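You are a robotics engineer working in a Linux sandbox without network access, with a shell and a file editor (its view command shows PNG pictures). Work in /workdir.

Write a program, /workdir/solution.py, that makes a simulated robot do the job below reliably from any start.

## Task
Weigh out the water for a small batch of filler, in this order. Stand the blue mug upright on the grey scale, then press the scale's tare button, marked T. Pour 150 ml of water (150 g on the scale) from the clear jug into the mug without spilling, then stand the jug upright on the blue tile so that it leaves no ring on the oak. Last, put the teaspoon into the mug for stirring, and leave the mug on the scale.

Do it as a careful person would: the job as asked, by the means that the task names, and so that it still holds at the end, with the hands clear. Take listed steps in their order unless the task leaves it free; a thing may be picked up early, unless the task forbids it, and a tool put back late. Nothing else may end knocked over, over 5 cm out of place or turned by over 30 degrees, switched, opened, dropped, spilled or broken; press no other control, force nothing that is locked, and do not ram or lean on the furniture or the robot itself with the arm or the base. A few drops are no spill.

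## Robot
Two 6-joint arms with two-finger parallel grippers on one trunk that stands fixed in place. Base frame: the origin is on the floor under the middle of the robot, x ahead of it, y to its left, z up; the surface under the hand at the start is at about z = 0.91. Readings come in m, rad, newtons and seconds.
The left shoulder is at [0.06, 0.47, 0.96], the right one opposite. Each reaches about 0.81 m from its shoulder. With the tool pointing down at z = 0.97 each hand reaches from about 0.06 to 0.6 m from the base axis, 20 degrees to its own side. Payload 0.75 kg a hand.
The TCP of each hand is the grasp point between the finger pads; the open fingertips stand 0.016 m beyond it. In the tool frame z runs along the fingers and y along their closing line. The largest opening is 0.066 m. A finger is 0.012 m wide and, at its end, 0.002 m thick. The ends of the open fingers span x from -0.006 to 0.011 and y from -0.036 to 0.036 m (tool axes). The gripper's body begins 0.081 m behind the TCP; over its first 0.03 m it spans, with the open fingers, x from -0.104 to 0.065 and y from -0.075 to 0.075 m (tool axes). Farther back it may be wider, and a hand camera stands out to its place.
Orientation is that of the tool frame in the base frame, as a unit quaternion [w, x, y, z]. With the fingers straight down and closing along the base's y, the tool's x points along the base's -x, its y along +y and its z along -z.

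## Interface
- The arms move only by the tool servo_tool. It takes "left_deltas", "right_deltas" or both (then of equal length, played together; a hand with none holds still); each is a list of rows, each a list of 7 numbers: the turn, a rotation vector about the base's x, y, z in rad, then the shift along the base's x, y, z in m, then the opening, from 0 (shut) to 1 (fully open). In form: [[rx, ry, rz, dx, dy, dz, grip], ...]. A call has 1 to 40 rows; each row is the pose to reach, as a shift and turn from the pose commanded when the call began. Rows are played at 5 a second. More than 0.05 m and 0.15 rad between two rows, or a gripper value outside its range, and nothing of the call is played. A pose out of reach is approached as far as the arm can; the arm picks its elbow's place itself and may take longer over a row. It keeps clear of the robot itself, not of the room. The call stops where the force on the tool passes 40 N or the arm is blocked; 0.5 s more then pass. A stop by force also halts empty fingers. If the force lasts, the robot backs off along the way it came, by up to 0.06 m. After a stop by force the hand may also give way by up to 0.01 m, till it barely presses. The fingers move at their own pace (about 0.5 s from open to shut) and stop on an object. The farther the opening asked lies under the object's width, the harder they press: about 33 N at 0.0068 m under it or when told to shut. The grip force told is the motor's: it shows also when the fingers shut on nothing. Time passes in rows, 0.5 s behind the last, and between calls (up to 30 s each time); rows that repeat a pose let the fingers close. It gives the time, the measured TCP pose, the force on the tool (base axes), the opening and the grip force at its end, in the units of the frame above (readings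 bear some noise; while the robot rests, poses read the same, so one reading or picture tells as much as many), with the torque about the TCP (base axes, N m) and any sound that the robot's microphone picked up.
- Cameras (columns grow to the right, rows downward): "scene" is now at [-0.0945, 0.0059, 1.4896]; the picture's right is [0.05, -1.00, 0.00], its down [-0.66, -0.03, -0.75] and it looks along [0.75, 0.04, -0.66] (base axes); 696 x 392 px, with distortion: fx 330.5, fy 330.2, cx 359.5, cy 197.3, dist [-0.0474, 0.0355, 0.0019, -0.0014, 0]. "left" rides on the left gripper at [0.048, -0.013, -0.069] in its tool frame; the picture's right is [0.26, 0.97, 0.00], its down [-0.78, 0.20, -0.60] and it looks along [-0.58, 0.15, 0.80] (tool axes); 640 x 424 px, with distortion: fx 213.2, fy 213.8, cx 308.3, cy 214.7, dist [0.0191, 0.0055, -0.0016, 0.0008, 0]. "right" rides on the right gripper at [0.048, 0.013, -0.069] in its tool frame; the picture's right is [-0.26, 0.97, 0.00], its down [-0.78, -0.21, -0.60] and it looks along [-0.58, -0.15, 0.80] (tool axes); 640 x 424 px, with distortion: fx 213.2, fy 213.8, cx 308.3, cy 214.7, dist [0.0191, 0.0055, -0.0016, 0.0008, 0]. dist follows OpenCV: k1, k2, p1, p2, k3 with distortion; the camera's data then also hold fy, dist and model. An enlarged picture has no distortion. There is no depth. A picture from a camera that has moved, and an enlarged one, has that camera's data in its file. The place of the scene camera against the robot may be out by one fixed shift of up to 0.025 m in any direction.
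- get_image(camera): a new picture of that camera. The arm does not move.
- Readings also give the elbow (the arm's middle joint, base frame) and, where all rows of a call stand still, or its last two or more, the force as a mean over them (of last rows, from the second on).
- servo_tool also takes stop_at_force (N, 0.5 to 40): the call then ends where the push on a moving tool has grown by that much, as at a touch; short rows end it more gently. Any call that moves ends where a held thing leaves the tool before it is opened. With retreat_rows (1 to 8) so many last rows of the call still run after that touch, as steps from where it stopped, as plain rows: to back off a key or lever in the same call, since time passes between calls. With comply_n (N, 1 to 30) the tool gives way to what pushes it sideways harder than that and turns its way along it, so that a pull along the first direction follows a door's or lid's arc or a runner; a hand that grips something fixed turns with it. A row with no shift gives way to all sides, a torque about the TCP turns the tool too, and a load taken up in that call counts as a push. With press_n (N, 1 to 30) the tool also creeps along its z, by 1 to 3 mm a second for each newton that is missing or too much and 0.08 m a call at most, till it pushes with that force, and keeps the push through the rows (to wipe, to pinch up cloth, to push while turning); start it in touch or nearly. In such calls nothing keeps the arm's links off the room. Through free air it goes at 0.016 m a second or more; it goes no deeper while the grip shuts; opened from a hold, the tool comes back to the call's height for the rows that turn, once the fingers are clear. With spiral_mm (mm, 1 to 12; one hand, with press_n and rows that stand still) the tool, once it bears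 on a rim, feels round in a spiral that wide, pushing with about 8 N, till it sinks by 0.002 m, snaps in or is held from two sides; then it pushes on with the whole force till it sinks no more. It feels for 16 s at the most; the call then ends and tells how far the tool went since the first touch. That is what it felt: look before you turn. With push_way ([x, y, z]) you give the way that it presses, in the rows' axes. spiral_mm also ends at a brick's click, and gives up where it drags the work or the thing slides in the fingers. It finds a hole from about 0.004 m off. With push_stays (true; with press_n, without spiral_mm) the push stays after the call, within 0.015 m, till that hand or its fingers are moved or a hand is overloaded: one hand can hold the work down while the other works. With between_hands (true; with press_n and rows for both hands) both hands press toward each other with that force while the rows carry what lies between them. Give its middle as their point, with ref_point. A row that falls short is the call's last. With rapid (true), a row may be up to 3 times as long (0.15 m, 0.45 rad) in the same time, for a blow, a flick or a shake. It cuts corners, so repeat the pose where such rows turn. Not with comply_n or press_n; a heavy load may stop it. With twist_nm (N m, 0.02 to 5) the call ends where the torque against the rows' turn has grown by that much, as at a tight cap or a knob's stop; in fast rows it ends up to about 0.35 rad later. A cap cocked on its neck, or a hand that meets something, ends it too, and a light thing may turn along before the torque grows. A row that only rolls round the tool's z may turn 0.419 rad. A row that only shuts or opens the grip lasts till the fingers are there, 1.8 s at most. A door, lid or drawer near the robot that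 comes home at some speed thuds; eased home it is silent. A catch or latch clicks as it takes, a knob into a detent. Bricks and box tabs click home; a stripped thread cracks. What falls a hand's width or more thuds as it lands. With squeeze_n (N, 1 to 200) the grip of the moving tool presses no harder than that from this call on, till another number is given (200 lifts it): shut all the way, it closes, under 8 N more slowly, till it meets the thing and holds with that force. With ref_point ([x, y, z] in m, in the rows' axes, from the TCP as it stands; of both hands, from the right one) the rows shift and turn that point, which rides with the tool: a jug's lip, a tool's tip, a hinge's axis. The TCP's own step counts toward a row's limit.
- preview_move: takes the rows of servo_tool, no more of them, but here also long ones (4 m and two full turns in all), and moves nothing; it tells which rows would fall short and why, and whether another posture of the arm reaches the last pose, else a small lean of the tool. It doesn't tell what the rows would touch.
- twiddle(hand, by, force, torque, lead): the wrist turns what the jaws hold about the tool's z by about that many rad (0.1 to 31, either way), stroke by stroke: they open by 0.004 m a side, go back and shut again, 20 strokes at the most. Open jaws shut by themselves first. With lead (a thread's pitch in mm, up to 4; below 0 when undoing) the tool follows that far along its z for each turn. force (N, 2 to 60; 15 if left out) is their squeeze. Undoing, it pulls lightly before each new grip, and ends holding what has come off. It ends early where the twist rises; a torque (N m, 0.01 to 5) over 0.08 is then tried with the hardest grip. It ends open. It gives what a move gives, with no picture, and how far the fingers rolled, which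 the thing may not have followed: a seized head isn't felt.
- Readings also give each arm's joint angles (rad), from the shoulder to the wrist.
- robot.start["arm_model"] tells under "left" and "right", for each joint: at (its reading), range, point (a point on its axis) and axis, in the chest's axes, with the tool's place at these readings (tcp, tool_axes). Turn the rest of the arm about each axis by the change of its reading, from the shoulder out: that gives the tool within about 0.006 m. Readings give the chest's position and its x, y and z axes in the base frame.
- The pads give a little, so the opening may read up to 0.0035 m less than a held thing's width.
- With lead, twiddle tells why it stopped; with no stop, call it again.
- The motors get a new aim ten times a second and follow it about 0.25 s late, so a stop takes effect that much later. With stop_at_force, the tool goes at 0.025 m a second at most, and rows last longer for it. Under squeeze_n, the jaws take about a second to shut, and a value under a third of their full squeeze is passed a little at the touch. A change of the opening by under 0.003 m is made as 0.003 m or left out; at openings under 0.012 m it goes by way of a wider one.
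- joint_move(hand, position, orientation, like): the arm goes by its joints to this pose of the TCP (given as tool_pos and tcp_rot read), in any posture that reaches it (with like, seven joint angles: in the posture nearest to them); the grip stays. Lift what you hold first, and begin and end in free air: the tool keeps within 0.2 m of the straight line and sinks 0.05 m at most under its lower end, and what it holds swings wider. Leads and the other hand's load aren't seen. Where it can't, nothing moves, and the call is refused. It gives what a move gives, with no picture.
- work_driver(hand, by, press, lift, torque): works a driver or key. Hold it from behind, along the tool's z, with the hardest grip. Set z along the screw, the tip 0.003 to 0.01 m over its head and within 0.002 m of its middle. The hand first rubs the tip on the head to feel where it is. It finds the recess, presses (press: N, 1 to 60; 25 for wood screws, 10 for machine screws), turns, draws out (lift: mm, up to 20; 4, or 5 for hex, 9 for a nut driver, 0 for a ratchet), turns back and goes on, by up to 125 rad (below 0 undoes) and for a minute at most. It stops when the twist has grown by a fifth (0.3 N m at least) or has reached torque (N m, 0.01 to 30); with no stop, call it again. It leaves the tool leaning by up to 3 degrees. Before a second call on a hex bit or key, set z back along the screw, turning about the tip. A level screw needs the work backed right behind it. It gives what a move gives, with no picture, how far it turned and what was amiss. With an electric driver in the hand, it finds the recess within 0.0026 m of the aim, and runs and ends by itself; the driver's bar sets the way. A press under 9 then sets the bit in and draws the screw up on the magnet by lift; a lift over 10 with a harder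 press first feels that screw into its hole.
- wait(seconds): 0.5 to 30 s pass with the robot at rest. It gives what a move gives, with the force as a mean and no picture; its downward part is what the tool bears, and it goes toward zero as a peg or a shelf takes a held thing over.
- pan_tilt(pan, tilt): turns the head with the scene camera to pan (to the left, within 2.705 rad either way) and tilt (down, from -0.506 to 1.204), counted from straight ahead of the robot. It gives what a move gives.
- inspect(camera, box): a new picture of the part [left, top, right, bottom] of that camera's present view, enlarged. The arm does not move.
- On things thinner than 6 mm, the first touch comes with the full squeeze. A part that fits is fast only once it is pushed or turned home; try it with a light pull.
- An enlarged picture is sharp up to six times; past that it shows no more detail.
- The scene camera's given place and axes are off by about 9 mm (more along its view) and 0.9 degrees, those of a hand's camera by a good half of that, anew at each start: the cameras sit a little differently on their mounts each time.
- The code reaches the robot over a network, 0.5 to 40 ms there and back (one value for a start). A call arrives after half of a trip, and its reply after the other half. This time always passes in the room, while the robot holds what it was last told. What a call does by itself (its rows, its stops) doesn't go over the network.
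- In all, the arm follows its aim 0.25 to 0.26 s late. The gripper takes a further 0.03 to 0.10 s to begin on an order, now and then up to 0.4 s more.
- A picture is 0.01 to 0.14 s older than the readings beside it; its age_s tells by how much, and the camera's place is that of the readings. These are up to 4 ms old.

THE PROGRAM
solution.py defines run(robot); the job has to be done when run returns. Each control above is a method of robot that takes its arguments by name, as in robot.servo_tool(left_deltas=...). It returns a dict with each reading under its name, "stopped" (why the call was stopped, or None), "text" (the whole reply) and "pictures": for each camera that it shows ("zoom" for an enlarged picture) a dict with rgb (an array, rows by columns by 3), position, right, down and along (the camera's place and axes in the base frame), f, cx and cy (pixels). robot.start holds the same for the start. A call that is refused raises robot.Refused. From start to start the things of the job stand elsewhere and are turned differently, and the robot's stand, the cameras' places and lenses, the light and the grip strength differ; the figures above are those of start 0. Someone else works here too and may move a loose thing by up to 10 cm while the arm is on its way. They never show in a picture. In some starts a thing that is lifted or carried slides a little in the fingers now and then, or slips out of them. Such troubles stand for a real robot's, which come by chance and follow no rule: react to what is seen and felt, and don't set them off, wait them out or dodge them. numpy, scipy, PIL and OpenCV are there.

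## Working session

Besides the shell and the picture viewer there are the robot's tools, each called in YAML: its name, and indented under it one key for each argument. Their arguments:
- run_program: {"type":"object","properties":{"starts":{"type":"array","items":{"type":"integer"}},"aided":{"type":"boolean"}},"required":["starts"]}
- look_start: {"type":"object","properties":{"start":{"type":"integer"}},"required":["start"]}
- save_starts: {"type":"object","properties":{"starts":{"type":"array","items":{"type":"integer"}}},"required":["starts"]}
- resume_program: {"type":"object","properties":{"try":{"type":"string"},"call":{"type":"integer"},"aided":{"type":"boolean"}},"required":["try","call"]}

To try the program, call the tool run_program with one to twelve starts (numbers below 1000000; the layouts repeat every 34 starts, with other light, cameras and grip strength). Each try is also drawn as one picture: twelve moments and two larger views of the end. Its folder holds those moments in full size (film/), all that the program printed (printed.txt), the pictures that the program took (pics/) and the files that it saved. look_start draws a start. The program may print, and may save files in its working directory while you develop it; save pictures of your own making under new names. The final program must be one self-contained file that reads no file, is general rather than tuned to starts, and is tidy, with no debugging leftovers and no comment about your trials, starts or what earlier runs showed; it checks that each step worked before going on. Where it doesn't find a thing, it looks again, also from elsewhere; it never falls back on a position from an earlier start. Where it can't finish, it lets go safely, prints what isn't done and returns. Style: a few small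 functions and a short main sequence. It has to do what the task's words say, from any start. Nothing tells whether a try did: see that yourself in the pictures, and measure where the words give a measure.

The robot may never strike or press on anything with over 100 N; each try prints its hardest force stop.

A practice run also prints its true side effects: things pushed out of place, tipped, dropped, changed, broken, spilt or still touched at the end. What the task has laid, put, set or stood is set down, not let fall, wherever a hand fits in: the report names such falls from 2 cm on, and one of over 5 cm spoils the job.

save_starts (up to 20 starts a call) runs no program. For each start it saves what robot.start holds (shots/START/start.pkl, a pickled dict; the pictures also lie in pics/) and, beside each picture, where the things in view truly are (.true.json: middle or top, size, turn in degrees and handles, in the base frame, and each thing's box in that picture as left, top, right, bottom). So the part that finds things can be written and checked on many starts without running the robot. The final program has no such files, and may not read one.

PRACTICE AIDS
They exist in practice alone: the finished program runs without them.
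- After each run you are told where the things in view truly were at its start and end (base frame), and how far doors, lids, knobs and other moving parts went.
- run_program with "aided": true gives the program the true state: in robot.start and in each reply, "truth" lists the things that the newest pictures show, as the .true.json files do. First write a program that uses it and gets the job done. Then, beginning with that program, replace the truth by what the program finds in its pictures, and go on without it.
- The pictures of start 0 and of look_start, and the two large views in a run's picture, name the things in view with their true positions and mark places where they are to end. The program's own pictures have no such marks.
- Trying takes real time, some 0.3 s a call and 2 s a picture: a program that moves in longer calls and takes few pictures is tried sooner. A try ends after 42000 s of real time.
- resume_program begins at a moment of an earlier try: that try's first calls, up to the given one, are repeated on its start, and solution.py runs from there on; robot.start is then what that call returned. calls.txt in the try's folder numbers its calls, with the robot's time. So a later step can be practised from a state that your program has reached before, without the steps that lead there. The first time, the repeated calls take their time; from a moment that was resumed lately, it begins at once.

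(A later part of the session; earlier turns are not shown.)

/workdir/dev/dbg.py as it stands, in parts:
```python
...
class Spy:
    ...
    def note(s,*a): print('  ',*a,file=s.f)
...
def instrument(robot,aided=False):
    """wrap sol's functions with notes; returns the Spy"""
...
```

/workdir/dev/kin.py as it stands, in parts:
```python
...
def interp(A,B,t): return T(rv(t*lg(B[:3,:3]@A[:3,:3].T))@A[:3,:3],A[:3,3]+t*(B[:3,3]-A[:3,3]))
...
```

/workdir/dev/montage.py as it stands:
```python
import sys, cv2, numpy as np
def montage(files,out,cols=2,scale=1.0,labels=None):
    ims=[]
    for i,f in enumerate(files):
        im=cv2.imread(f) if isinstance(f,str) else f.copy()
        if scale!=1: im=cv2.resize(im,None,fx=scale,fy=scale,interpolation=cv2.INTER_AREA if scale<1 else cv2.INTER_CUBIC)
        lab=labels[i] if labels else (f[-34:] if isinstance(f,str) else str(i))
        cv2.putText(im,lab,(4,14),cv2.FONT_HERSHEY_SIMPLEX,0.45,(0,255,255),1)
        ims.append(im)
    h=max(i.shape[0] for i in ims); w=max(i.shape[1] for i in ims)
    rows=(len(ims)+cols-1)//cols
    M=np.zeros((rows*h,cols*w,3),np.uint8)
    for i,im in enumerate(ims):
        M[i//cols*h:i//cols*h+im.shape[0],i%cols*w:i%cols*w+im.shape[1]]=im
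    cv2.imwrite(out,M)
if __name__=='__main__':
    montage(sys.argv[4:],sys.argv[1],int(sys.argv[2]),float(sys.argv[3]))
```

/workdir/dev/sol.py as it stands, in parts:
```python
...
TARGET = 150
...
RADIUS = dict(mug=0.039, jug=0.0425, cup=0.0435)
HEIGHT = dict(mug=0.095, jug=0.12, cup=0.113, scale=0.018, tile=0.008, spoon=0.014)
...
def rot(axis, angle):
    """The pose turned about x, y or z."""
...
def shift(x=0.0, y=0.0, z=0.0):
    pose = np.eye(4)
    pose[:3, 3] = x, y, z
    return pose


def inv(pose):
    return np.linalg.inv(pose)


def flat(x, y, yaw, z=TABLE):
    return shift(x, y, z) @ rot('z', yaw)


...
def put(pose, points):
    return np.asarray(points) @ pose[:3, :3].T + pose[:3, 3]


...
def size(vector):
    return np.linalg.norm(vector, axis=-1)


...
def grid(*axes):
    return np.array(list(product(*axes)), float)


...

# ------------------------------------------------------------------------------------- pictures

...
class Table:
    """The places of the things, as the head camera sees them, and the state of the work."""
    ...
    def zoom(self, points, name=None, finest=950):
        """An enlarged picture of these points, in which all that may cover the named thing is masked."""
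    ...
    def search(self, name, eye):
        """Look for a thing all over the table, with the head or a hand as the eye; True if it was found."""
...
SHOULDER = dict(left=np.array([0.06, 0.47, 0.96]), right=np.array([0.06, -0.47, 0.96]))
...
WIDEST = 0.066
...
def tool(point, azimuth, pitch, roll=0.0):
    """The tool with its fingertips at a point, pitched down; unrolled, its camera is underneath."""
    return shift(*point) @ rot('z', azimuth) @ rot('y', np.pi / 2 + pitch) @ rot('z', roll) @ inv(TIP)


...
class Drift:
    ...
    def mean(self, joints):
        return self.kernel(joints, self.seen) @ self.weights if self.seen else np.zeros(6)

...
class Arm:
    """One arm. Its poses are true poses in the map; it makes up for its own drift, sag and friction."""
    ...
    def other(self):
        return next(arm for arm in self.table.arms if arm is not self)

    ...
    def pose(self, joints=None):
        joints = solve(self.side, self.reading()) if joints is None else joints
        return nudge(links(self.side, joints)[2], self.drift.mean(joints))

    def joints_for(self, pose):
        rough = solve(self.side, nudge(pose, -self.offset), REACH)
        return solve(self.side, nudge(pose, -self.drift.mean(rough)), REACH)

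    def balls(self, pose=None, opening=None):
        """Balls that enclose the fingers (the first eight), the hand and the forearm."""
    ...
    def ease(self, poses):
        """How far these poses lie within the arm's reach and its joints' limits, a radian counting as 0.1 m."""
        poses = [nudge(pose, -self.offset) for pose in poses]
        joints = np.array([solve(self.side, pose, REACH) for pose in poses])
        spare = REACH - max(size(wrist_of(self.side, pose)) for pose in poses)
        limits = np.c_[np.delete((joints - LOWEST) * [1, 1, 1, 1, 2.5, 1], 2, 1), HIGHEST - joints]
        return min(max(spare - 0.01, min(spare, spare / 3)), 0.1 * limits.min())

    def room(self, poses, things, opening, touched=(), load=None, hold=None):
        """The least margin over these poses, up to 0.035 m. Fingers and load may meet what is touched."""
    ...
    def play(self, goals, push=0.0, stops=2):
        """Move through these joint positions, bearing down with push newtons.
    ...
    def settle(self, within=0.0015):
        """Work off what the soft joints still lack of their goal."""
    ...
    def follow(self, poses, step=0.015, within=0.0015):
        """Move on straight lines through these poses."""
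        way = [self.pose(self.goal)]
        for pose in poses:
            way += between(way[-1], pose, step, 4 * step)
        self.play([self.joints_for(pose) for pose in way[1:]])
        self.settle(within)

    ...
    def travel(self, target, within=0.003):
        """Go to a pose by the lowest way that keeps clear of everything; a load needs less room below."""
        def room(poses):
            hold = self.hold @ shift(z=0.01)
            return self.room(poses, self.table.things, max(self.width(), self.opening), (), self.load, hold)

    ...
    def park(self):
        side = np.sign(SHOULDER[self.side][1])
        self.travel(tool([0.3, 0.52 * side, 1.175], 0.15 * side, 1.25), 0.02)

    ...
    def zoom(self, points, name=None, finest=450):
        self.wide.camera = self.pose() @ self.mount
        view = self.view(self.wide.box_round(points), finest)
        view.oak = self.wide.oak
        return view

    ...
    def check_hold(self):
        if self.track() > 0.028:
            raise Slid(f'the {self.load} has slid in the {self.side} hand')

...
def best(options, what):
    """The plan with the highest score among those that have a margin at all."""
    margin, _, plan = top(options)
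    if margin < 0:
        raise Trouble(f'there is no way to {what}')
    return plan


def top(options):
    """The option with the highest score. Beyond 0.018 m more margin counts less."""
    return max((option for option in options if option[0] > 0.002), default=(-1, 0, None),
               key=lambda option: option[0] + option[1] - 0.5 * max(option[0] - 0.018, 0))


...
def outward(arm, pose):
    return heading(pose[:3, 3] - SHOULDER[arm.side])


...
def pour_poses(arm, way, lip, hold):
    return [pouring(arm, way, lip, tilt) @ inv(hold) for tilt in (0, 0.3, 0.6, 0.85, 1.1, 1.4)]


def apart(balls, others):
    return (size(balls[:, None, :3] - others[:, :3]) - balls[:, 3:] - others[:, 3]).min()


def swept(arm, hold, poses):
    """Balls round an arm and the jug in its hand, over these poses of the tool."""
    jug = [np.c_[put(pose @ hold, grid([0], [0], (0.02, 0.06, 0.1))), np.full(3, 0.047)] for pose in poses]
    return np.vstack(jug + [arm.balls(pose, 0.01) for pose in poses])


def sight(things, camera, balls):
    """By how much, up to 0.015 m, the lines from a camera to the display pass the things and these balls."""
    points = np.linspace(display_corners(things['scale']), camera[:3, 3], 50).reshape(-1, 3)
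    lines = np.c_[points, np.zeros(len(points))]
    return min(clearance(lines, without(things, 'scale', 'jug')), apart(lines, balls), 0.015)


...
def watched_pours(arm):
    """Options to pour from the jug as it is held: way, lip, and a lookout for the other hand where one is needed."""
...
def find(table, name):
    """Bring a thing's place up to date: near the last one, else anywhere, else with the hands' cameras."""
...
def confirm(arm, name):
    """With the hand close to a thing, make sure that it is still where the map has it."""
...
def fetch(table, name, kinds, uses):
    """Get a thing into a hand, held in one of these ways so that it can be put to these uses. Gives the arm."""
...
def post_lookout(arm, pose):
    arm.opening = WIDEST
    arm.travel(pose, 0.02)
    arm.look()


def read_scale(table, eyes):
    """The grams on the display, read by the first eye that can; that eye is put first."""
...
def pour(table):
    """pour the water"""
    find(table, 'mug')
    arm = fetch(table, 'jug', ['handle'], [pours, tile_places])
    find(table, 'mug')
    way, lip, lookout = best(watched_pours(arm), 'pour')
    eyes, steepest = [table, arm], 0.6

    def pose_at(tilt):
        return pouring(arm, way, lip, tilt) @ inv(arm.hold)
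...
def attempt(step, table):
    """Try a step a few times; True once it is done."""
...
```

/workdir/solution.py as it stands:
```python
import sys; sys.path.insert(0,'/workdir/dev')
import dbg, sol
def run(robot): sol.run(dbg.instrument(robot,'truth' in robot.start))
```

View /workdir/dev/m1.png

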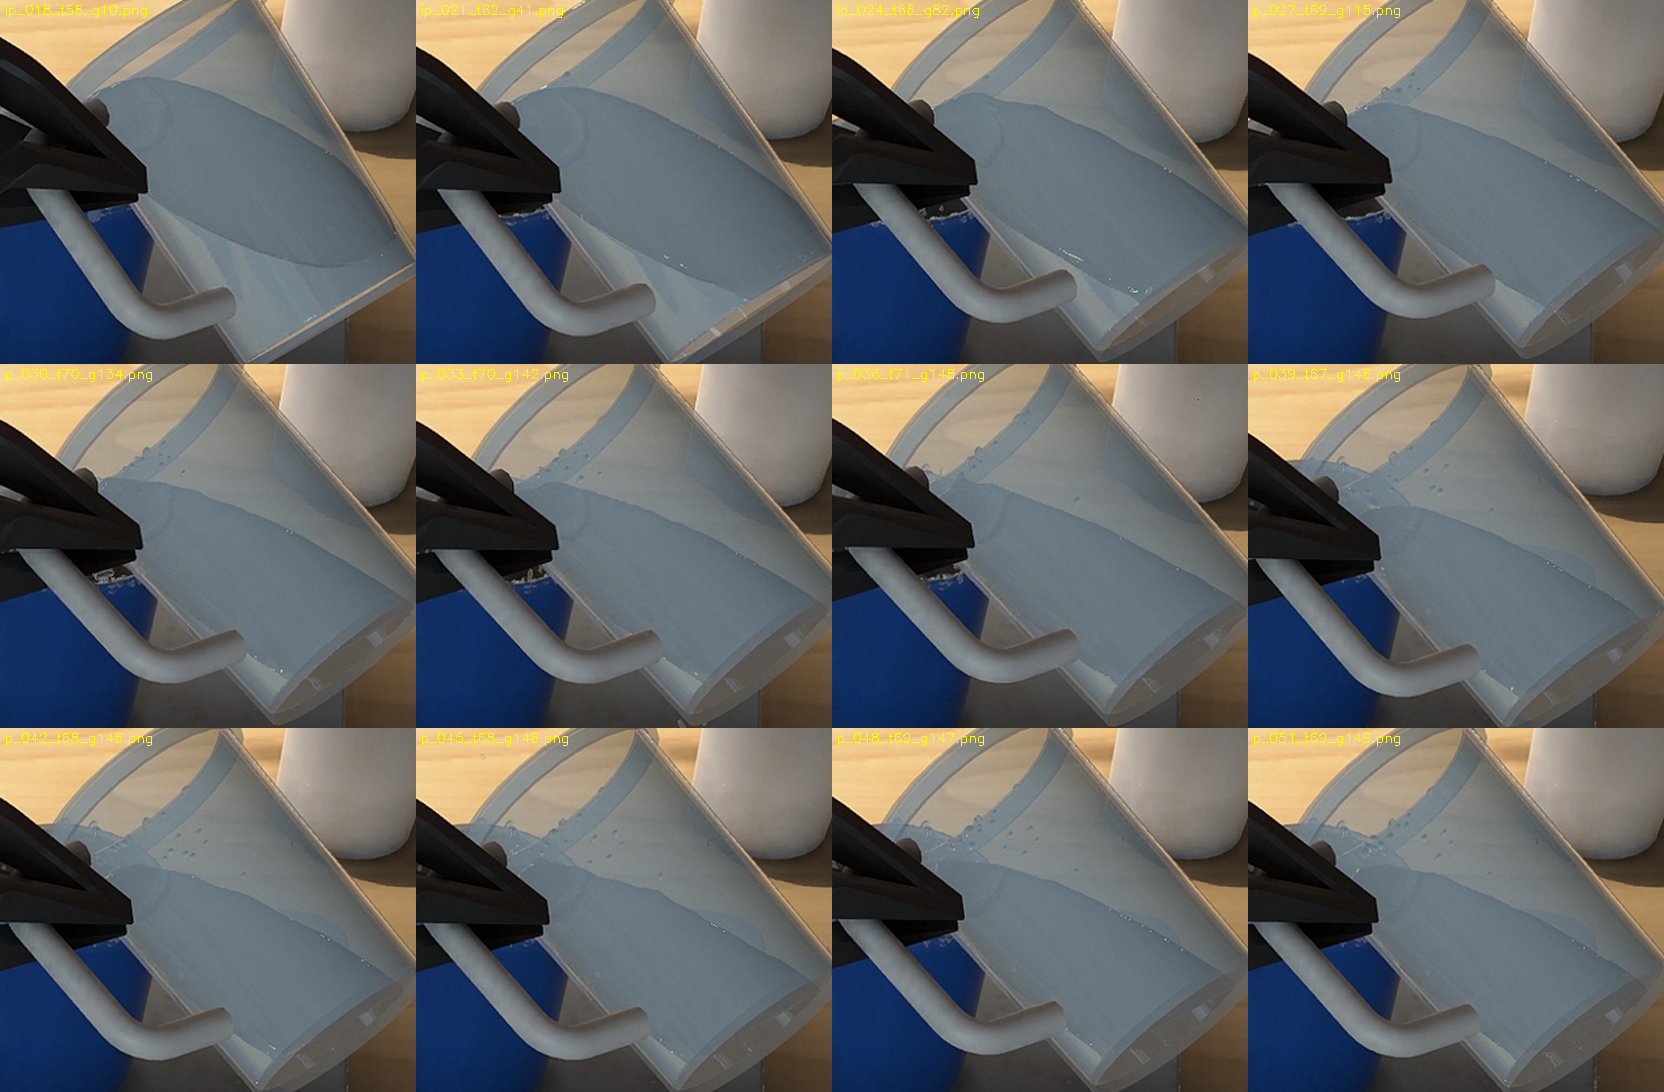

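```bash
cd /workdir; cat > dev/t45.py <<'E'
import sys,re
for r in sys.argv[1:]:
    L=open(r+'/log.txt').read().split('== STEP pour')[1].split('== STEP')[0].split('\n'); o=''; tilt=''
    for l in L:
        m=re.search(r'\] t(\d+) f',l)
        if m: tilt=m[1]
        if 'trickle' in l: o+=' ['
        if ' wait ' in l: o+=' ]'
        m=re.search(r'read_display (\S+) (\d+)',l)
        if m and float(m[1])>.78 and m[2]!='0':
            o+=' '+m[2]+('@'+tilt if '@' not in o else '')
    print(r[5:],o)
E
python dev/t45.py runs/034_* runs/027_* runs/028_start1*
```

```text
034_start35  [ 15@58 19 23 35 48 59 72 87 101 112 118 123 127 132 136 141 143 146 149 ] 147 [ 148 148 148 148 148 148 148 148 148 148 149 ] 149
034_start36  [ 9@59 18 29 42 54 67 79 90 104 117 125 129 131 135 140 143 145 147 149 ] 146 [ 146 146 146 146 146 146 146 146 146 146 147 147 148 148 148 148 148 149 ] 149
034_start37  [ 3@58 13 23 35 47 60 73 87 100 110 119 125 130 134 138 140 142 143 145 147 ] 145 [ 145 145 145 145 145 145 145 146 147 148 148 149 ] 149
034_start38  [ 3@58 10 20 31 44 55 67 80 93 106 115 122 128 132 135 139 141 142 145 147 148 149 ] 147 [ 147 148 149 ] 150
034_start39  [ 6@58 15 26 37 48 62 77 89 103 115 120 124 129 134 138 143 145 147 149 ] 147 [ 147 147 147 147 147 148 149 ] 150
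034_start40  [ 7@59 17 28 40 55 68 78 90 104 113 123 126 130 133 138 141 145 ] 143 [ 143 145 146 147 148 150 ] 151
034_start41  [ 4@58 13 20 32 44 55 70 81 95 107 116 122 127 133 138 141 143 146 ] 144 [ 144 144 144 144 144 144 144 144 145 145 145 145 145 146 146 146 146 147 147 148 149 ] 150
034_start42  [ 2@58 11 20 31 43 56 68 82 95 106 116 123 128 132 136 139 142 144 146 148 ] 146 [ 146 146 146 146 147 147 147 147 147 147 147 147 148 148 148 148 148 148 149 ] 149
027_start1  [ 8@ 16 27 40 53 64 78 91 104 115 122 127 131 133 136 140 143 143 145 148 ] 147 [ 149 ] 153
027_start10  [ 2@ 13 25 34 47 61 72 86 98 110 117 124 128 132 136 140 142 144 147 ] 145 [ 145 145 145 145 145 145 146 146 146 146 147 147 147 148 148 149 ] 150
027_start11  [ 3@ 14 25 34 47 62 75 86 100 113 122 125 127 133 138 142 145 146 148 ] 146 [ 146 146 146 146 146 146 146 146 146 146 146 146 146 146 146 146 146 146 146 146 146 146 146 146 147 147 148 148 148 149 ] 149
027_start12  [ 4@ 14 26 37 54 62 74 89 100 110 119 126 130 133 137 140 143 143 145 147 ] 145 [ 145 145 145 145 145 145 145 145 145 145 145 145 145 145 145 145 145 145 146 146 146 147 148 149 ] 149
027_start13  [ 8@ 17 28 39 56 67 77 92 106 113 119 124 130 135 139 142 145 148 ] 146 [ 146 146 146 146 146 146 146 146 146 146 146 146 146 146 146 146 147 147 147 147 148 148 149 ] 149
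027_start4  [ 6@ 15 25 37 48 60 73 87 100 111 120 124 128 132 138 143 ] 142 [ 142 142 143 143 143 145 147 ] 147 [ 147 147 147 147 147 147 147 147 147 147 147 147 147 147 147 148 148 148 148 148 149 ] 150
027_start8  [ 5@ 15 27 38 52 64 77 95 105 116 123 128 133 136 139 142 145 147 150 ] 148
027_start9  [ 2@ 9 21 32 44 58 69 83 95 108 116 122 128 133 136 139 142 146 ] 144 [ 144 144 144 144 144 144 144 144 144 144 144 144 144 144 144 144 144 144 144 144 144 144 145 145 145 146 146 148 ] 149
028_start1  [ 7@ 16 26 38 56 65 79 90 103 114 120 127 132 136 139 142 143 145 147 ] 144 [ 144 144 144 144 145 145 145 146 146 147 147 148 148 149 ] 149
028_start14  [ 11@ 18 28 41 52 68 81 93 103 117 126 132 135 138 141 143 145 146 147 149 ] 146 [ 146 146 146 146 147 147 147 147 147 147 147 147 147 147 148 148 148 148 148 149 ] 149
028_start15  [ 7@ 17 27 41 52 63 75 89 102 113 119 125 131 133 137 140 143 145 148 ] 147 [ 147 147 147 147 147 147 147 147 147 147 147 147 147 148 148 149 ] 149
028_start16  [ 9@ 19 30 40 54 69 79 99 107 113 122 129 133 136 140 142 144 147 ] 145 [ 145 145 145 145 145 145 145 145 145 145 145 145 145 146 146 147 147 149 ] 149
028_start17  [ 3@ 8 20 30 44 55 70 82 95 105 115 122 129 135 138 140 142 144 147 ] 145 [ 145 145 145 146 146 147 148 148 148 149 ] 150
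028_start18  [ 6@ 14 24 37 50 63 77 91 103 112 120 126 132 136 139 142 145 148 ] 146 [ 146 146 146 146 146 146 147 147 147 148 149 ] 150
028_start19  [ 10@ 18 31 42 57 68 81 94 107 118 125 128 131 135 138 141 144 145 146 148 ] 145 [ 145 145 146 146 146 146 147 147 149 ] 149
```

```bash
cd /workdir; cat > dev/exp_pour.py <<'E'
import sys; sys.path.insert(0,'/workdir/dev')
import dbg, sol, os, time, pickle
from sol import *
VAR=[dict(back=.01,step=1.4,fast=1),dict(back=0,step=1.4,fast=1),dict(back=-.008,step=1.4,fast=1),dict(back=0,step=2.2,fast=1),dict(back=0,step=1.4,fast=0),
     dict(back=0,step=1.4,fast=1),dict(back=0,step=2.2,fast=1),dict(back=.01,step=1.4,fast=0),dict(back=-.008,step=1.4,fast=1),dict(back=.01,step=1.4,fast=1),dict(back=0,step=.9,fast=1),dict(back=0,step=.9,fast=1)]
def pick():
    for k in range(100):
        try: os.mkdir('/workdir/dev/lock/%d'%k); return VAR[k%len(VAR)]
        except FileExistsError: pass
def run(robot):
    try: V=pick()
    except Exception as e: print('lock',e); V=VAR[int(robot.start['pictures']['scene']['f']*100)%len(VAR)]
    print(V)
    def pouring(arm, way, lip, tilt):
        mug = arm.table.things['mug']
        toward = SHOULDER[arm.side][:2] - mug[:2, 3]
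        aim = mug[:2, 3] + toward / size(toward) * np.clip(size(toward) - 0.78, 0, 0.007)
        back = np.interp(tilt, [0, 0.6, 0.85], [0.062, 0.017, V['back']])
        steep = max(tilt, 0.6)
        over = (0.016 + (RADIUS['mug'] - min(back, 0.017)) * np.cos(steep)) / np.sin(steep)
        return (flat(*aim, way, mug[2, 3] + HEIGHT['mug'] + over) @ shift(-back) @ rot('y', tilt)
                @ shift(-0.039, 0, -HEIGHT['jug']) @ rot('z', -lip))
    sol.pouring=pouring
    spy=dbg.instrument(robot,True); table=Table(spy)
    for side in ('left','right'): Arm(spy,side,table)
    for st in (survey,stand_mug,tare):
        if not sol.attempt(st,table): return
    S=table.things['scale']
    def marks(tag):
        for k,(c,h) in enumerate([(S[:3,3],0.15),((S[:3,3]+table.things['tile'][:3,3])/2,0.2)]):
            v=table.zoom(c+grid((-h,h),(-h,h),[0]),finest=3000); cv2.imwrite('marks%d_%s.png'%(k,tag),v.rgb[...,::-1])
    marks('a')
    def pour(table):
        """pour the water"""
        find(table,'mug'); arm=fetch(table,'jug',['handle'],[pours,tile_places]); find(table,'mug')
        way,lip,lookout=best(watched_pours(arm),'pour'); eyes=[table,arm]; o=arm.other()
        pose_at=lambda tilt: pouring(arm,way,lip,tilt)@inv(arm.hold)
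        aim=put(table.things['mug'],[0,0,.105]); busy=swept(arm,arm.hold,pour_poses(arm,way,lip,arm.hold)+[arm.pose()])
        def sides():
            for swing,pitch,d in grid(np.arange(-6,7)*.25,(.2,.35,.5),(.1,.14,.18)):
                az=outward(o,shift(*aim))+swing; p=tool(aim,az,pitch)@shift(z=-d)
                if o.ease([p])>.002:
                    m=min(o.room([p],table.things,WIDEST),apart(o.balls(p,WIDEST),busy)-.02)
                    if sight(table.things,table.wide.camera,o.balls(p,WIDEST))>.005: yield min(m,.012),.05*abs(np.sin(az-way))-.02*pitch-.05*d,p
        side=top(sides())[2] if lookout is None else lookout
        if side is not None: post_lookout(o,side)
        if lookout is not None: eyes.insert(0,o)
        k=[0]
        def shot(g):
            k[0]+=1
            if side is not None:
                v=o.zoom(aim+grid((-.06,.06),(-.06,.06),(-.05,.04)),finest=3000); cv2.imwrite('side_%03d_g%d.png'%(k[0],g),v.rgb[...,::-1])
        arm.travel(pose_at(0)); confirm(arm,'mug'); arm.check_hold()
        arm.follow([pose_at(t) for t in (.2,.4,.55)],.012); arm.check_hold()
        arm.follow([pose_at(.6)],.012,.003)
        tilt,rate,table.wet,seq=.6,0,True,[]
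        while table.grams+(0 if V['fast'] else rate)<TARGET+1:
            lack=TARGET+2-table.grams-2.2*rate
            tilt+=np.radians((V['step'] if tilt>.85 else 2.5) if V['fast'] else np.clip(lack/22,.15,1.4) if lack>0 else 0)
            if tilt>1.6: break
            before=arm.reply['time']; arm.play([arm.joints_for(pose_at(tilt))])
            if table.grams==0: arm.settle(.005)
            g=read_scale(table,eyes); rate,table.grams=max(g-table.grams,0)/(arm.reply['time']-before),g; seq.append((round(arm.reply['time'],2),g))
            if V['fast'] and g>60:
                rate=(g-seq[-3][1])/(seq[-1][0]-seq[-3][0]); wait=(TARGET-g)/rate-.5
                if wait<.73: time.sleep(max(wait,0)); print('stop at',g,'rate %.1f wait %.2f'%(rate,wait)); break
            if tilt>.93: shot(g)
        arm.play([arm.joints_for(pose_at(tilt-b)) for b in (.11,.2)]); t1=arm.reply['time']
        after=[read_scale(table,eyes)]; shot(after[-1])
        for _ in range(3): spy.wait(seconds=.7); after.append(read_scale(table,eyes)); shot(after[-1])
        table.grams=after[-1]; print('after',after,'dt %.2f'%(t1-seq[-1][0])); spy.note('SEQ',seq)
        tilt=np.arccos(min((arm.pose()@arm.hold)[2,2],1))
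        arm.follow([pose_at(tilt*k) for k in (.8,.6,.4,.2,0)],within=.01); shot(table.grams)
        o.park()
    pour(table)
    sol.attempt(stand_jug,table); marks('b')
E
rm -rf dev/lock; mkdir -m 777 dev/lock; cp dev/exp_pour.py solution.py
```

```text
(no output)
```

run_program:
  starts: [37,38,39,43,44,45,46,47,48,49,50,72]
  aided: true

```text
start 37: the program ran to its end; ended at 350 s after 384 calls; force stops 0; side effects: none; picture: runs/035_start37/film.png
truly, at the start (base frame, m): mug middle [0.486, -0.212, 0.957], turned -142.0 degrees; batch scale middle [0.58, 0.006, 0.919], turned -90.0 degrees; batch scale tare button middle [0.494, -0.049, 0.929], slid to -0.0 (shut 0.0, open 0.002); gauging jug middle [0.425, 0.194, 0.97], turned -123.0 degrees; navy wall tile middle [0.682, 0.252, 0.914], turned -96.0 degrees; teaspoon middle [0.344, -0.086, 0.917], turned -54.0 degrees
truly, at the end (base frame, m): mug middle [0.586, -0.01, 0.975], turned -120.0 degrees; batch scale middle [0.58, 0.006, 0.919], turned -90.0 degrees; batch scale tare button middle [0.494, -0.049, 0.929], slid to -0.0 (shut 0.0, open 0.002); gauging jug middle [0.664, 0.266, 0.978], turned 136.0 degrees; navy wall tile middle [0.682, 0.252, 0.914], turned -96.0 degrees; teaspoon middle [0.344, -0.086, 0.917], turned -54.0 degrees
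truly, parts that move: batch scale tare button slides from 0 (shut) to 2 (open) mm: -0 at the start, -0 to 2 on the way, -0 at the end
{'back': 0.01, 'step': 1.4, 'fast': 1}
Trying to stand the mug on the scale: the mug has slid in the right hand.
stop at 143 rate 15.0 wait -0.03
after [153, 149, 149, 149] dt 0.90

start 38: the program ran to its end; ended at 354 s after 381 calls; force stops 0; side effects: none; picture: runs/035_start38/film.png
truly, at the start (base frame, m): mug middle [0.605, -0.237, 0.957], turned 90.0 degrees; batch scale middle [0.647, -0.011, 0.919], turned -6.0 degrees; gauging jug middle [0.513, 0.315, 0.97], turned 152.0 degrees; navy wall tile middle [0.719, 0.349, 0.914], turned -38.0 degrees; teaspoon middle [0.448, 0.069, 0.917], turned -69.0 degrees
truly, at the end (base frame, m): mug middle [0.593, -0.019, 0.975], turned -141.0 degrees; batch scale middle [0.647, -0.011, 0.919], turned -6.0 degrees; batch scale tare button middle [0.692, -0.103, 0.929], slid to -0.0 (shut 0.0, open 0.002); gauging jug middle [0.701, 0.351, 0.978], turned 168.0 degrees; navy wall tile middle [0.719, 0.349, 0.914], turned -38.0 degrees; teaspoon middle [0.448, 0.069, 0.917], turned -69.0 degrees
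truly, parts that move: batch scale tare button slides from 0 (shut) to 2 (open) mm: -0 at the start, -0 to 2 on the way, -0 at the end
{'back': -0.008, 'step': 1.4, 'fast': 1}
Trying to stand the mug on the scale: the mug is no longer where it was.
stop at 134 rate 15.3 wait 0.54
after [151, 148, 148, 148] dt 1.50

start 39: the program ran to its end; ended at 310 s after 348 calls; force stops 0; side effects: none; picture: runs/035_start39/film.png
truly, at the start (base frame, m): mug middle [0.39, -0.19, 0.957], turned -171.0 degrees; batch scale middle [0.58, 0.011, 0.919], turned -90.0 degrees; batch scale tare button middle [0.494, -0.044, 0.929], slid to -0.0 (shut 0.0, open 0.002); gauging jug middle [0.534, 0.182, 0.97], turned -129.0 degrees; navy wall tile middle [0.66, 0.335, 0.914], turned -172.0 degrees; teaspoon middle [0.364, -0.053, 0.917], turned 51.0 degrees
truly, at the end (base frame, m): mug middle [0.564, -0.024, 0.975], turned -118.0 degrees; batch scale middle [0.58, 0.011, 0.919], turned -90.0 degrees; batch scale tare button middle [0.494, -0.044, 0.929], slid to -0.0 (shut 0.0, open 0.002); gauging jug middle [0.639, 0.342, 0.978], turned 155.0 degrees; navy wall tile middle [0.66, 0.335, 0.914], turned -172.0 degrees; teaspoon middle [0.364, -0.053, 0.917], turned 51.0 degrees
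truly, parts that move: batch scale tare button slides from 0 (shut) to 2 (open) mm: -0 at the start, -0 to 2 on the way, -0 at the end
{'back': 0, 'step': 1.4, 'fast': 0}
after [144, 146, 146, 146] dt 1.00

start 43: the program ran to its end; ended at 392 s after 435 calls; force stops 0; side effects: none; picture: runs/035_start43/film.png
truly, at the start (base frame, m): mug middle [0.566, -0.098, 0.957], turned 1.0 degrees; batch scale middle [0.555, 0.09, 0.919], turned -158.0 degrees; batch scale tare button middle [0.472, 0.149, 0.929], slid to -0.0 (shut 0.0, open 0.002); gauging jug middle [0.38, 0.384, 0.97], turned 88.0 degrees; navy wall tile middle [0.682, 0.332, 0.914], turned -4.0 degrees; teaspoon middle [0.316, 0.06, 0.917], turned 145.0 degrees
truly, at the end (base frame, m): mug middle [0.549, 0.064, 0.975], turned -127.0 degrees; batch scale middle [0.555, 0.09, 0.919], turned -158.0 degrees; batch scale tare button middle [0.472, 0.149, 0.929], slid to -0.0 (shut 0.0, open 0.002); gauging jug middle [0.659, 0.335, 0.978], turned 168.0 degrees; navy wall tile middle [0.682, 0.332, 0.914], turned -4.0 degrees; teaspoon middle [0.316, 0.06, 0.917], turned 145.0 degrees
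truly, parts that move: batch scale tare button slides from 0 (shut) to 2 (open) mm: -0 at the start, -0 to 2 on the way, -0 at the end
{'back': 0, 'step': 0.9, 'fast': 1}
Trying to stand the mug on the scale: the mug has slipped out of the right hand.
Trying to stand the mug on the scale: the mug has slid in the right hand.
stop at 146 rate 10.6 wait -0.12
after [152, 149, 149, 149] dt 1.00

start 44: the program ran to its end; ended at 256 s after 304 calls; force stops 0; side effects: none; picture: runs/035_start44/film.png
truly, at the start (base frame, m): mug middle [0.521, -0.221, 0.957], turned -173.0 degrees; batch scale middle [0.542, -0.028, 0.919], turned -77.0 degrees; batch scale tare button middle [0.471, -0.101, 0.929], slid to -0.0 (shut 0.0, open 0.002); gauging jug middle [0.4, 0.346, 0.97], turned 105.0 degrees; navy wall tile middle [0.577, 0.346, 0.914], turned 73.0 degrees; teaspoon middle [0.306, 0.04, 0.917], turned 175.0 degrees
truly, at the end (base frame, m): mug middle [0.554, -0.038, 0.975], turned -107.0 degrees; batch scale middle [0.542, -0.028, 0.919], turned -77.0 degrees; batch scale tare button middle [0.471, -0.101, 0.929], slid to -0.0 (shut 0.0, open 0.002); gauging jug middle [0.554, 0.358, 0.978], turned 143.0 degrees; navy wall tile middle [0.577, 0.346, 0.914], turned 73.0 degrees; teaspoon middle [0.306, 0.04, 0.917], turned 175.0 degrees
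truly, parts that move: batch scale tare button slides from 0 (shut) to 2 (open) mm: -0 at the start, -0 to 2 on the way, -0 at the end
{'back': 0, 'step': 0.9, 'fast': 1}
stop at 144 rate 8.2 wait 0.23
after [147, 149, 149, 149] dt 1.20

start 45: the program crashed; ended at 196 s after 178 calls; force stops 0; side effects: gauging jug is still touched; picture: runs/035_start45/film.png
truly, at the start (base frame, m): mug middle [0.475, -0.155, 0.957], turned -171.0 degrees; batch scale middle [0.568, 0.038, 0.919], turned 106.0 degrees; gauging jug middle [0.381, 0.263, 0.97], turned 55.0 degrees; navy wall tile middle [0.695, 0.281, 0.914], turned -87.0 degrees; teaspoon middle [0.345, -0.004, 0.917], turned 123.0 degrees
truly, at the end (base frame, m): mug middle [0.542, 0.026, 0.975], turned -149.0 degrees; batch scale middle [0.568, 0.038, 0.919], turned 106.0 degrees; batch scale tare button middle [0.636, 0.114, 0.929], slid to -0.0 (shut 0.0, open 0.002); gauging jug middle [0.613, 0.106, 1.057], turned 129.0 degrees; navy wall tile middle [0.695, 0.281, 0.914], turned -87.0 degrees; teaspoon middle [0.345, -0.004, 0.917], turned 123.0 degrees; filler powder pot middle [0.78, -0.093, 0.965], turned 90.0 degrees
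truly, parts that move: batch scale tare button slides from 0 (shut) to 2 (open) mm: -0 at the start, -0 to 2 on the way, -0 at the end
{'back': 0, 'step': 2.2, 'fast': 1}
Traceback (most recent call last):
  File "solution.py", line 75, in run
    pour(table)
    ~~~~^^^^^^^
  File "solution.py", line 63, in pour
    g=read_scale(table,eyes); rate,table.grams=max(g-table.grams,0)/(arm.reply['time']-before),g; seq.append((round(arm.reply['time'],2),g))
  File "/workdir/dev/sol.py", line 1395, in read_scale
    raise Trouble("the scale can't be read")
sol.Trouble: the scale can't be read

start 46: the program crashed; ended at 150 s after 127 calls; force stops 0; side effects: gauging jug is still touched; something was spilt; picture: runs/035_start46/film.png
truly, at the start (base frame, m): mug middle [0.544, -0.248, 0.957], turned -139.0 degrees; batch scale middle [0.584, -0.027, 0.919], turned 163.0 degrees; gauging jug middle [0.403, 0.348, 0.97], turned 134.0 degrees; navy wall tile middle [0.756, 0.264, 0.914], turned 1.0 degrees; teaspoon middle [0.411, -0.065, 0.917], turned 118.0 degrees
truly, at the end (base frame, m): mug middle [0.56, -0.042, 0.975], turned -138.0 degrees; batch scale middle [0.584, -0.027, 0.919], turned 163.0 degrees; batch scale tare button middle [0.557, 0.071, 0.929], slid to -0.0 (shut 0.0, open 0.002); gauging jug middle [0.422, 0.328, 0.988], turned 133.0 degrees; navy wall tile middle [0.756, 0.264, 0.914], turned 1.0 degrees; teaspoon middle [0.411, -0.065, 0.917], turned 118.0 degrees; filler powder pot middle [0.78, 0.01, 0.965], turned 90.0 degrees
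truly, parts that move: batch scale tare button slides from 0 (shut) to 2 (open) mm: -0 at the start, -0 to 2 on the way, -0 at the end
{'back': 0, 'step': 1.4, 'fast': 1}
Traceback (most recent call last):
  File "solution.py", line 75, in run
    pour(table)
    ~~~~^^^^^^^
  File "solution.py", line 53, in pour
    arm.travel(pose_at(0)); confirm(arm,'mug'); arm.check_hold()
    ~~~~~~~~~~^^^^^^^^^^^^
  File "/workdir/dev/sol.py", line 941, in travel
    self.play(best[1])
    ~~~~~~~~~^^^^^^^^^
  File "/workdir/dev/sol.py", line 860, in play
    raise Slid(f'the {self.load} has slid in the {self.side} hand')
sol.Slid: the jug has slid in the left hand

start 47: the program crashed; ended at 279 s after 309 calls; force stops 0; side effects: gauging jug tipped; gauging jug is still touched; picture: runs/035_start47/film.png
truly, at the start (base frame, m): mug middle [0.615, -0.343, 0.957], turned 26.0 degrees; batch scale middle [0.544, -0.098, 0.919], turned 6.0 degrees; batch scale tare button middle [0.607, -0.178, 0.929], slid to -0.0 (shut 0.0, open 0.002); gauging jug middle [0.513, 0.166, 0.97], turned -31.0 degrees; navy wall tile middle [0.681, 0.158, 0.914], turned -180.0 degrees; teaspoon middle [0.389, -0.174, 0.917], turned 112.0 degrees
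truly, at the end (base frame, m): mug middle [0.552, -0.068, 0.975], turned 37.0 degrees; batch scale middle [0.544, -0.098, 0.919], turned 6.0 degrees; batch scale tare button middle [0.607, -0.178, 0.929], slid to -0.0 (shut 0.0, open 0.002); gauging jug middle [0.47, -0.111, 1.069], turned 130.0 degrees; navy wall tile middle [0.681, 0.158, 0.914], turned -180.0 degrees; teaspoon middle [0.389, -0.174, 0.917], turned 112.0 degrees; filler powder pot middle [0.73, -0.21, 0.965], turned 90.0 degrees
truly, parts that move: batch scale tare button slides from 0 (shut) to 2 (open) mm: -0 at the start, -0 to 2 on the way, -0 at the end
{'back': 0, 'step': 2.2, 'fast': 1}
Trying to stand the mug on the scale: the mug is no longer where it was.
stop at 138 rate 28.7 wait -0.08
Traceback (most recent call last):
  File "solution.py", line 75, in run
    pour(table)
    ~~~~^^^^^^^
  File "solution.py", line 70, in pour
    for _ in range(3): spy.wait(seconds=.7); after.append(read_scale(table,eyes)); shot(after[-1])
                                                          ~~~~~~~~~~^^^^^^^^^^^^
  File "/workdir/dev/sol.py", line 1395, in read_scale
    raise Trouble("the scale can't be read")
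sol.Trouble: the scale can't be read

start 48: the program ran to its end; ended at 231 s after 255 calls; force stops 0; side effects: none; picture: runs/035_start48/film.png
truly, at the start (base frame, m): mug middle [0.375, -0.242, 0.957], turned -115.0 degrees; batch scale middle [0.526, -0.039, 0.919], turned 8.0 degrees; gauging jug middle [0.313, 0.162, 0.97], turned 150.0 degrees; navy wall tile middle [0.611, 0.272, 0.914], turned 88.0 degrees; teaspoon middle [0.383, -0.076, 0.917], turned -96.0 degrees
truly, at the end (base frame, m): mug middle [0.514, -0.032, 0.975], turned -154.0 degrees; batch scale middle [0.526, -0.039, 0.919], turned 8.0 degrees; batch scale tare button middle [0.592, -0.117, 0.929], slid to -0.0 (shut 0.0, open 0.002); gauging jug middle [0.592, 0.279, 0.978], turned 160.0 degrees; navy wall tile middle [0.611, 0.272, 0.914], turned 87.0 degrees; teaspoon middle [0.383, -0.076, 0.917], turned -96.0 degrees
truly, parts that move: batch scale tare button slides from 0 (shut) to 2 (open) mm: -0 at the start, -0 to 2 on the way, -0 at the end
{'back': 0, 'step': 1.4, 'fast': 1}
stop at 136 rate 16.3 wait 0.36
after [147, 146, 146, 146] dt 1.30

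start 49: the program ran to its end; ended at 312 s after 338 calls; force stops 0; side effects: none; picture: runs/035_start49/film.png
truly, at the start (base frame, m): mug middle [0.462, -0.336, 0.957], turned 90.0 degrees; batch scale middle [0.438, -0.09, 0.919], turned 6.0 degrees; batch scale tare button middle [0.501, -0.17, 0.929], slid to -0.0 (shut 0.0, open 0.002); gauging jug middle [0.353, 0.131, 0.97], turned -51.0 degrees; navy wall tile middle [0.642, 0.173, 0.914], turned 151.0 degrees; teaspoon middle [0.289, -0.157, 0.917], turned 87.0 degrees
truly, at the end (base frame, m): mug middle [0.435, -0.059, 0.975], turned 95.0 degrees; batch scale middle [0.438, -0.09, 0.919], turned 6.0 degrees; batch scale tare button middle [0.501, -0.17, 0.929], slid to -0.0 (shut 0.0, open 0.002); gauging jug middle [0.627, 0.182, 0.978], turned 154.0 degrees; navy wall tile middle [0.642, 0.173, 0.914], turned 151.0 degrees; teaspoon middle [0.289, -0.157, 0.917], turned 87.0 degrees
truly, parts that move: batch scale tare button slides from 0 (shut) to 2 (open) mm: -0 at the start, -0 to 2 on the way, -0 at the end
{'back': -0.008, 'step': 1.4, 'fast': 1}
stop at 134 rate 18.0 wait 0.39
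after [148, 144, 144, 144] dt 1.50

start 50: the program ran to its end; ended at 277 s after 303 calls; force stops 0; side effects: none; picture: runs/035_start50/film.png
truly, at the start (base frame, m): mug middle [0.532, -0.305, 0.957], turned -45.0 degrees; batch scale middle [0.535, -0.021, 0.919], turned -88.0 degrees; batch scale tare button middle [0.451, -0.079, 0.929], slid to -0.0 (shut 0.0, open 0.002); gauging jug middle [0.411, 0.179, 0.97], turned -168.0 degrees; navy wall tile middle [0.607, 0.211, 0.914], turned 71.0 degrees; teaspoon middle [0.364, -0.222, 0.917], turned 73.0 degrees
truly, at the end (base frame, m): mug middle [0.539, -0.055, 0.975], turned -43.0 degrees; batch scale middle [0.535, -0.021, 0.919], turned -88.0 degrees; batch scale tare button middle [0.451, -0.079, 0.929], slid to -0.0 (shut 0.0, open 0.002); gauging jug middle [0.586, 0.216, 0.978], turned 151.0 degrees; navy wall tile middle [0.607, 0.211, 0.914], turned 71.0 degrees; teaspoon middle [0.364, -0.222, 0.917], turned 73.0 degrees
truly, parts that move: batch scale tare button slides from 0 (shut) to 2 (open) mm: -0 at the start, -0 to 2 on the way, -0 at the end
{'back': 0.01, 'step': 1.4, 'fast': 1}
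Trying to stand the mug on the scale: the handle of the mug points elsewhere.
stop at 138 rate 18.0 wait 0.17
after [142, 145, 145, 145] dt 1.10

start 72: the program ran to its end; ended at 370 s after 405 calls; force stops 0; side effects: spilled 5 ml or g; picture: runs/035_start72/film.png
truly, at the start (base frame, m): mug middle [0.605, -0.237, 0.957], turned 90.0 degrees; batch scale middle [0.647, -0.011, 0.919], turned -6.0 degrees; gauging jug middle [0.513, 0.315, 0.97], turned 152.0 degrees; navy wall tile middle [0.719, 0.349, 0.914], turned -38.0 degrees; teaspoon middle [0.448, 0.069, 0.917], turned -69.0 degrees
truly, at the end (base frame, m): mug middle [0.595, -0.011, 0.975], turned -140.0 degrees; batch scale middle [0.647, -0.011, 0.919], turned -6.0 degrees; batch scale tare button middle [0.692, -0.103, 0.929], slid to -0.0 (shut 0.0, open 0.002); gauging jug middle [0.704, 0.356, 0.978], turned 158.0 degrees; navy wall tile middle [0.719, 0.349, 0.914], turned -38.0 degrees; teaspoon middle [0.448, 0.069, 0.917], turned -69.0 degrees
truly, parts that move: batch scale tare button slides from 0 (shut) to 2 (open) mm: -0 at the start, -0 to 2 on the way, -0 at the end
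{'back': 0.01, 'step': 1.4, 'fast': 0}
after [147, 147, 148, 148] dt 1.10
```

```bash
cd /workdir; for s in 37 38 39 43 44 47 48 49 50 72; do echo $s $(ls runs/035_start$s/side_* 2>/dev/null | wc -l); done; cat > dev/t46.py <<'E'
import sys,glob,cv2,numpy as np; sys.path.insert(0,'dev')
from montage import montage
fs=sorted(glob.glob('runs/%s/side_*'%sys.argv[1])); idx=eval(sys.argv[2]); fs=[fs[i] for i in idx if i<len(fs)]
montage([cv2.imread(f)[:,110:530] for f in fs],'dev/m1.png',5,0.8,[f.split('/')[-1] for f in fs])
E
python dev/t46.py 035_start72 "[2,3,4,6,9,12,14,16,18,20,22,24,26,28,30]"
```

```text
37 19
38 19
39 26
43 29
44 28
47 13
48 19
49 19
50 19
72 28
```

View /workdir/dev/m1.png

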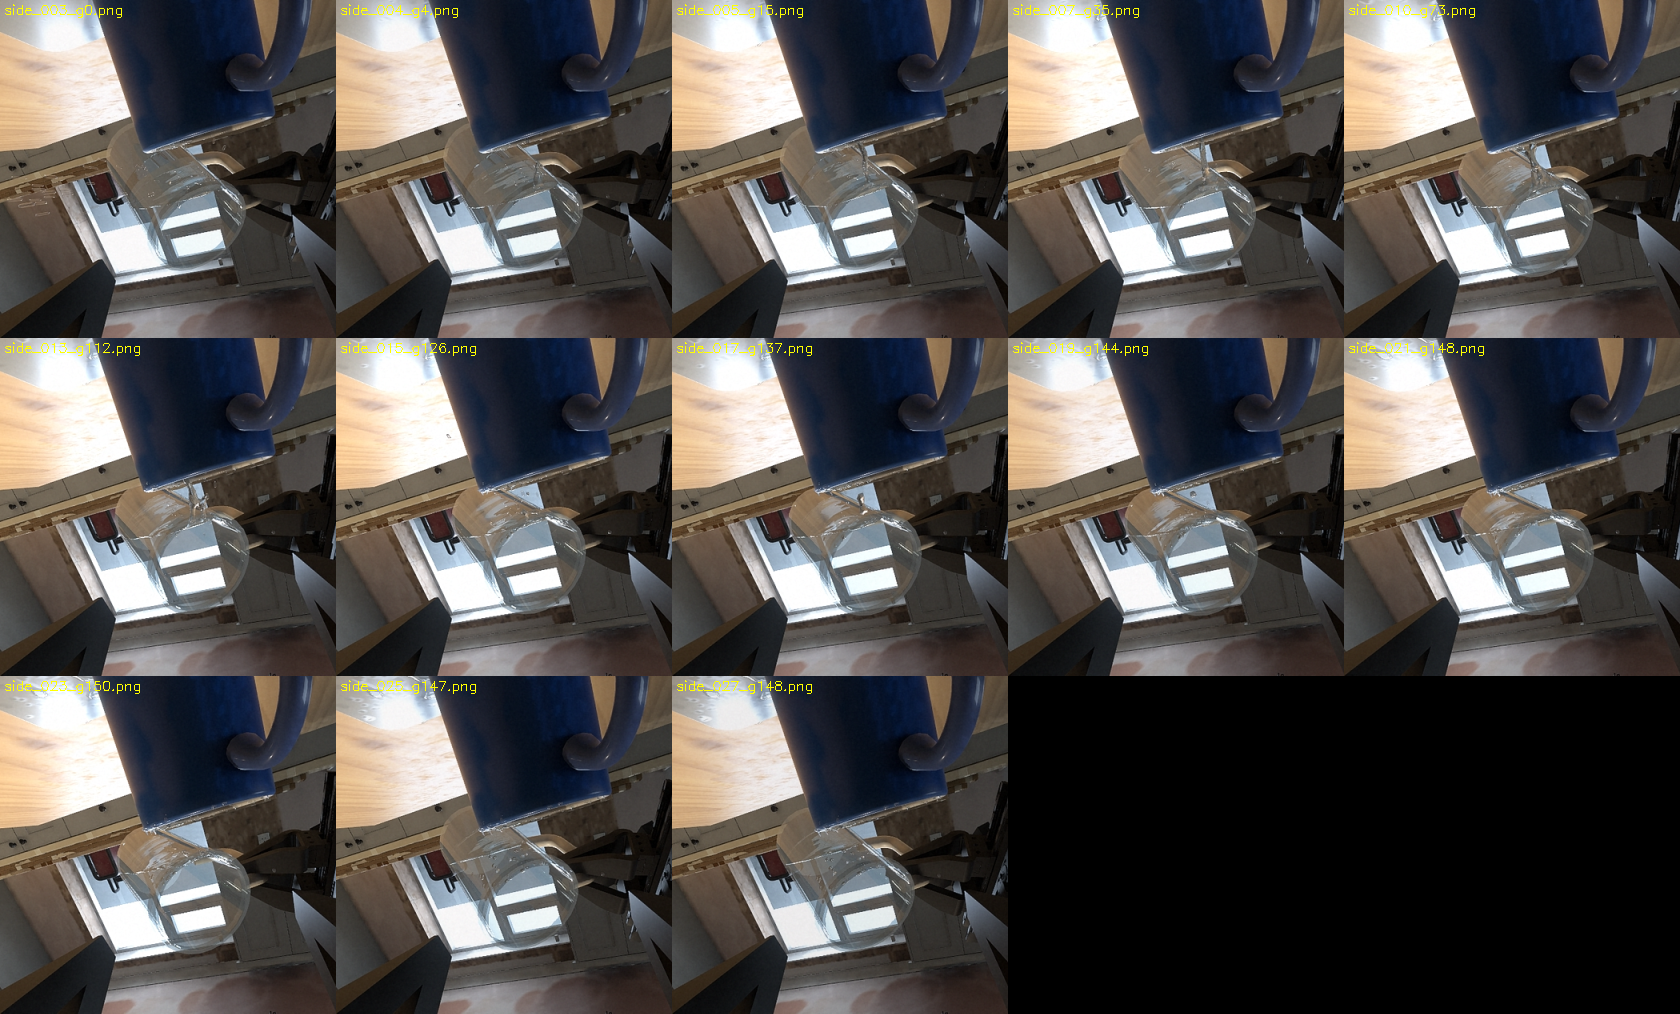

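```bash
cd /workdir; cat > dev/t47.py <<'E'
import sys,glob,cv2,numpy as np; sys.path.insert(0,'dev')
from montage import montage
IM=[];L=[]
for r in sys.argv[1:]:
    try:
        b=cv2.imread(f'runs/{r}/marks0_b.png'); a=cv2.imread(f'runs/{r}/marks0_a.png'); assert b is not None
    except: continue
    A,B=[cv2.GaussianBlur(np.log(x.astype(np.float32)+10),(0,0),1.0).mean(2) for x in(a,b)]
    d=B-A; d-=np.median(d)
    IM.append(np.uint8(np.clip(128+d*700,0,255))[:,60:-60,None].repeat(3,2)); L.append(r[9:]+open(f'runs/{r}/printed.txt').readline().strip().replace("'",''))
montage(IM,'dev/m1.png',3,0.95,L)
E
python dev/t47.py 035_start{72,39,37,50,48,38,49,43,44}
```

```text
(no output)
```

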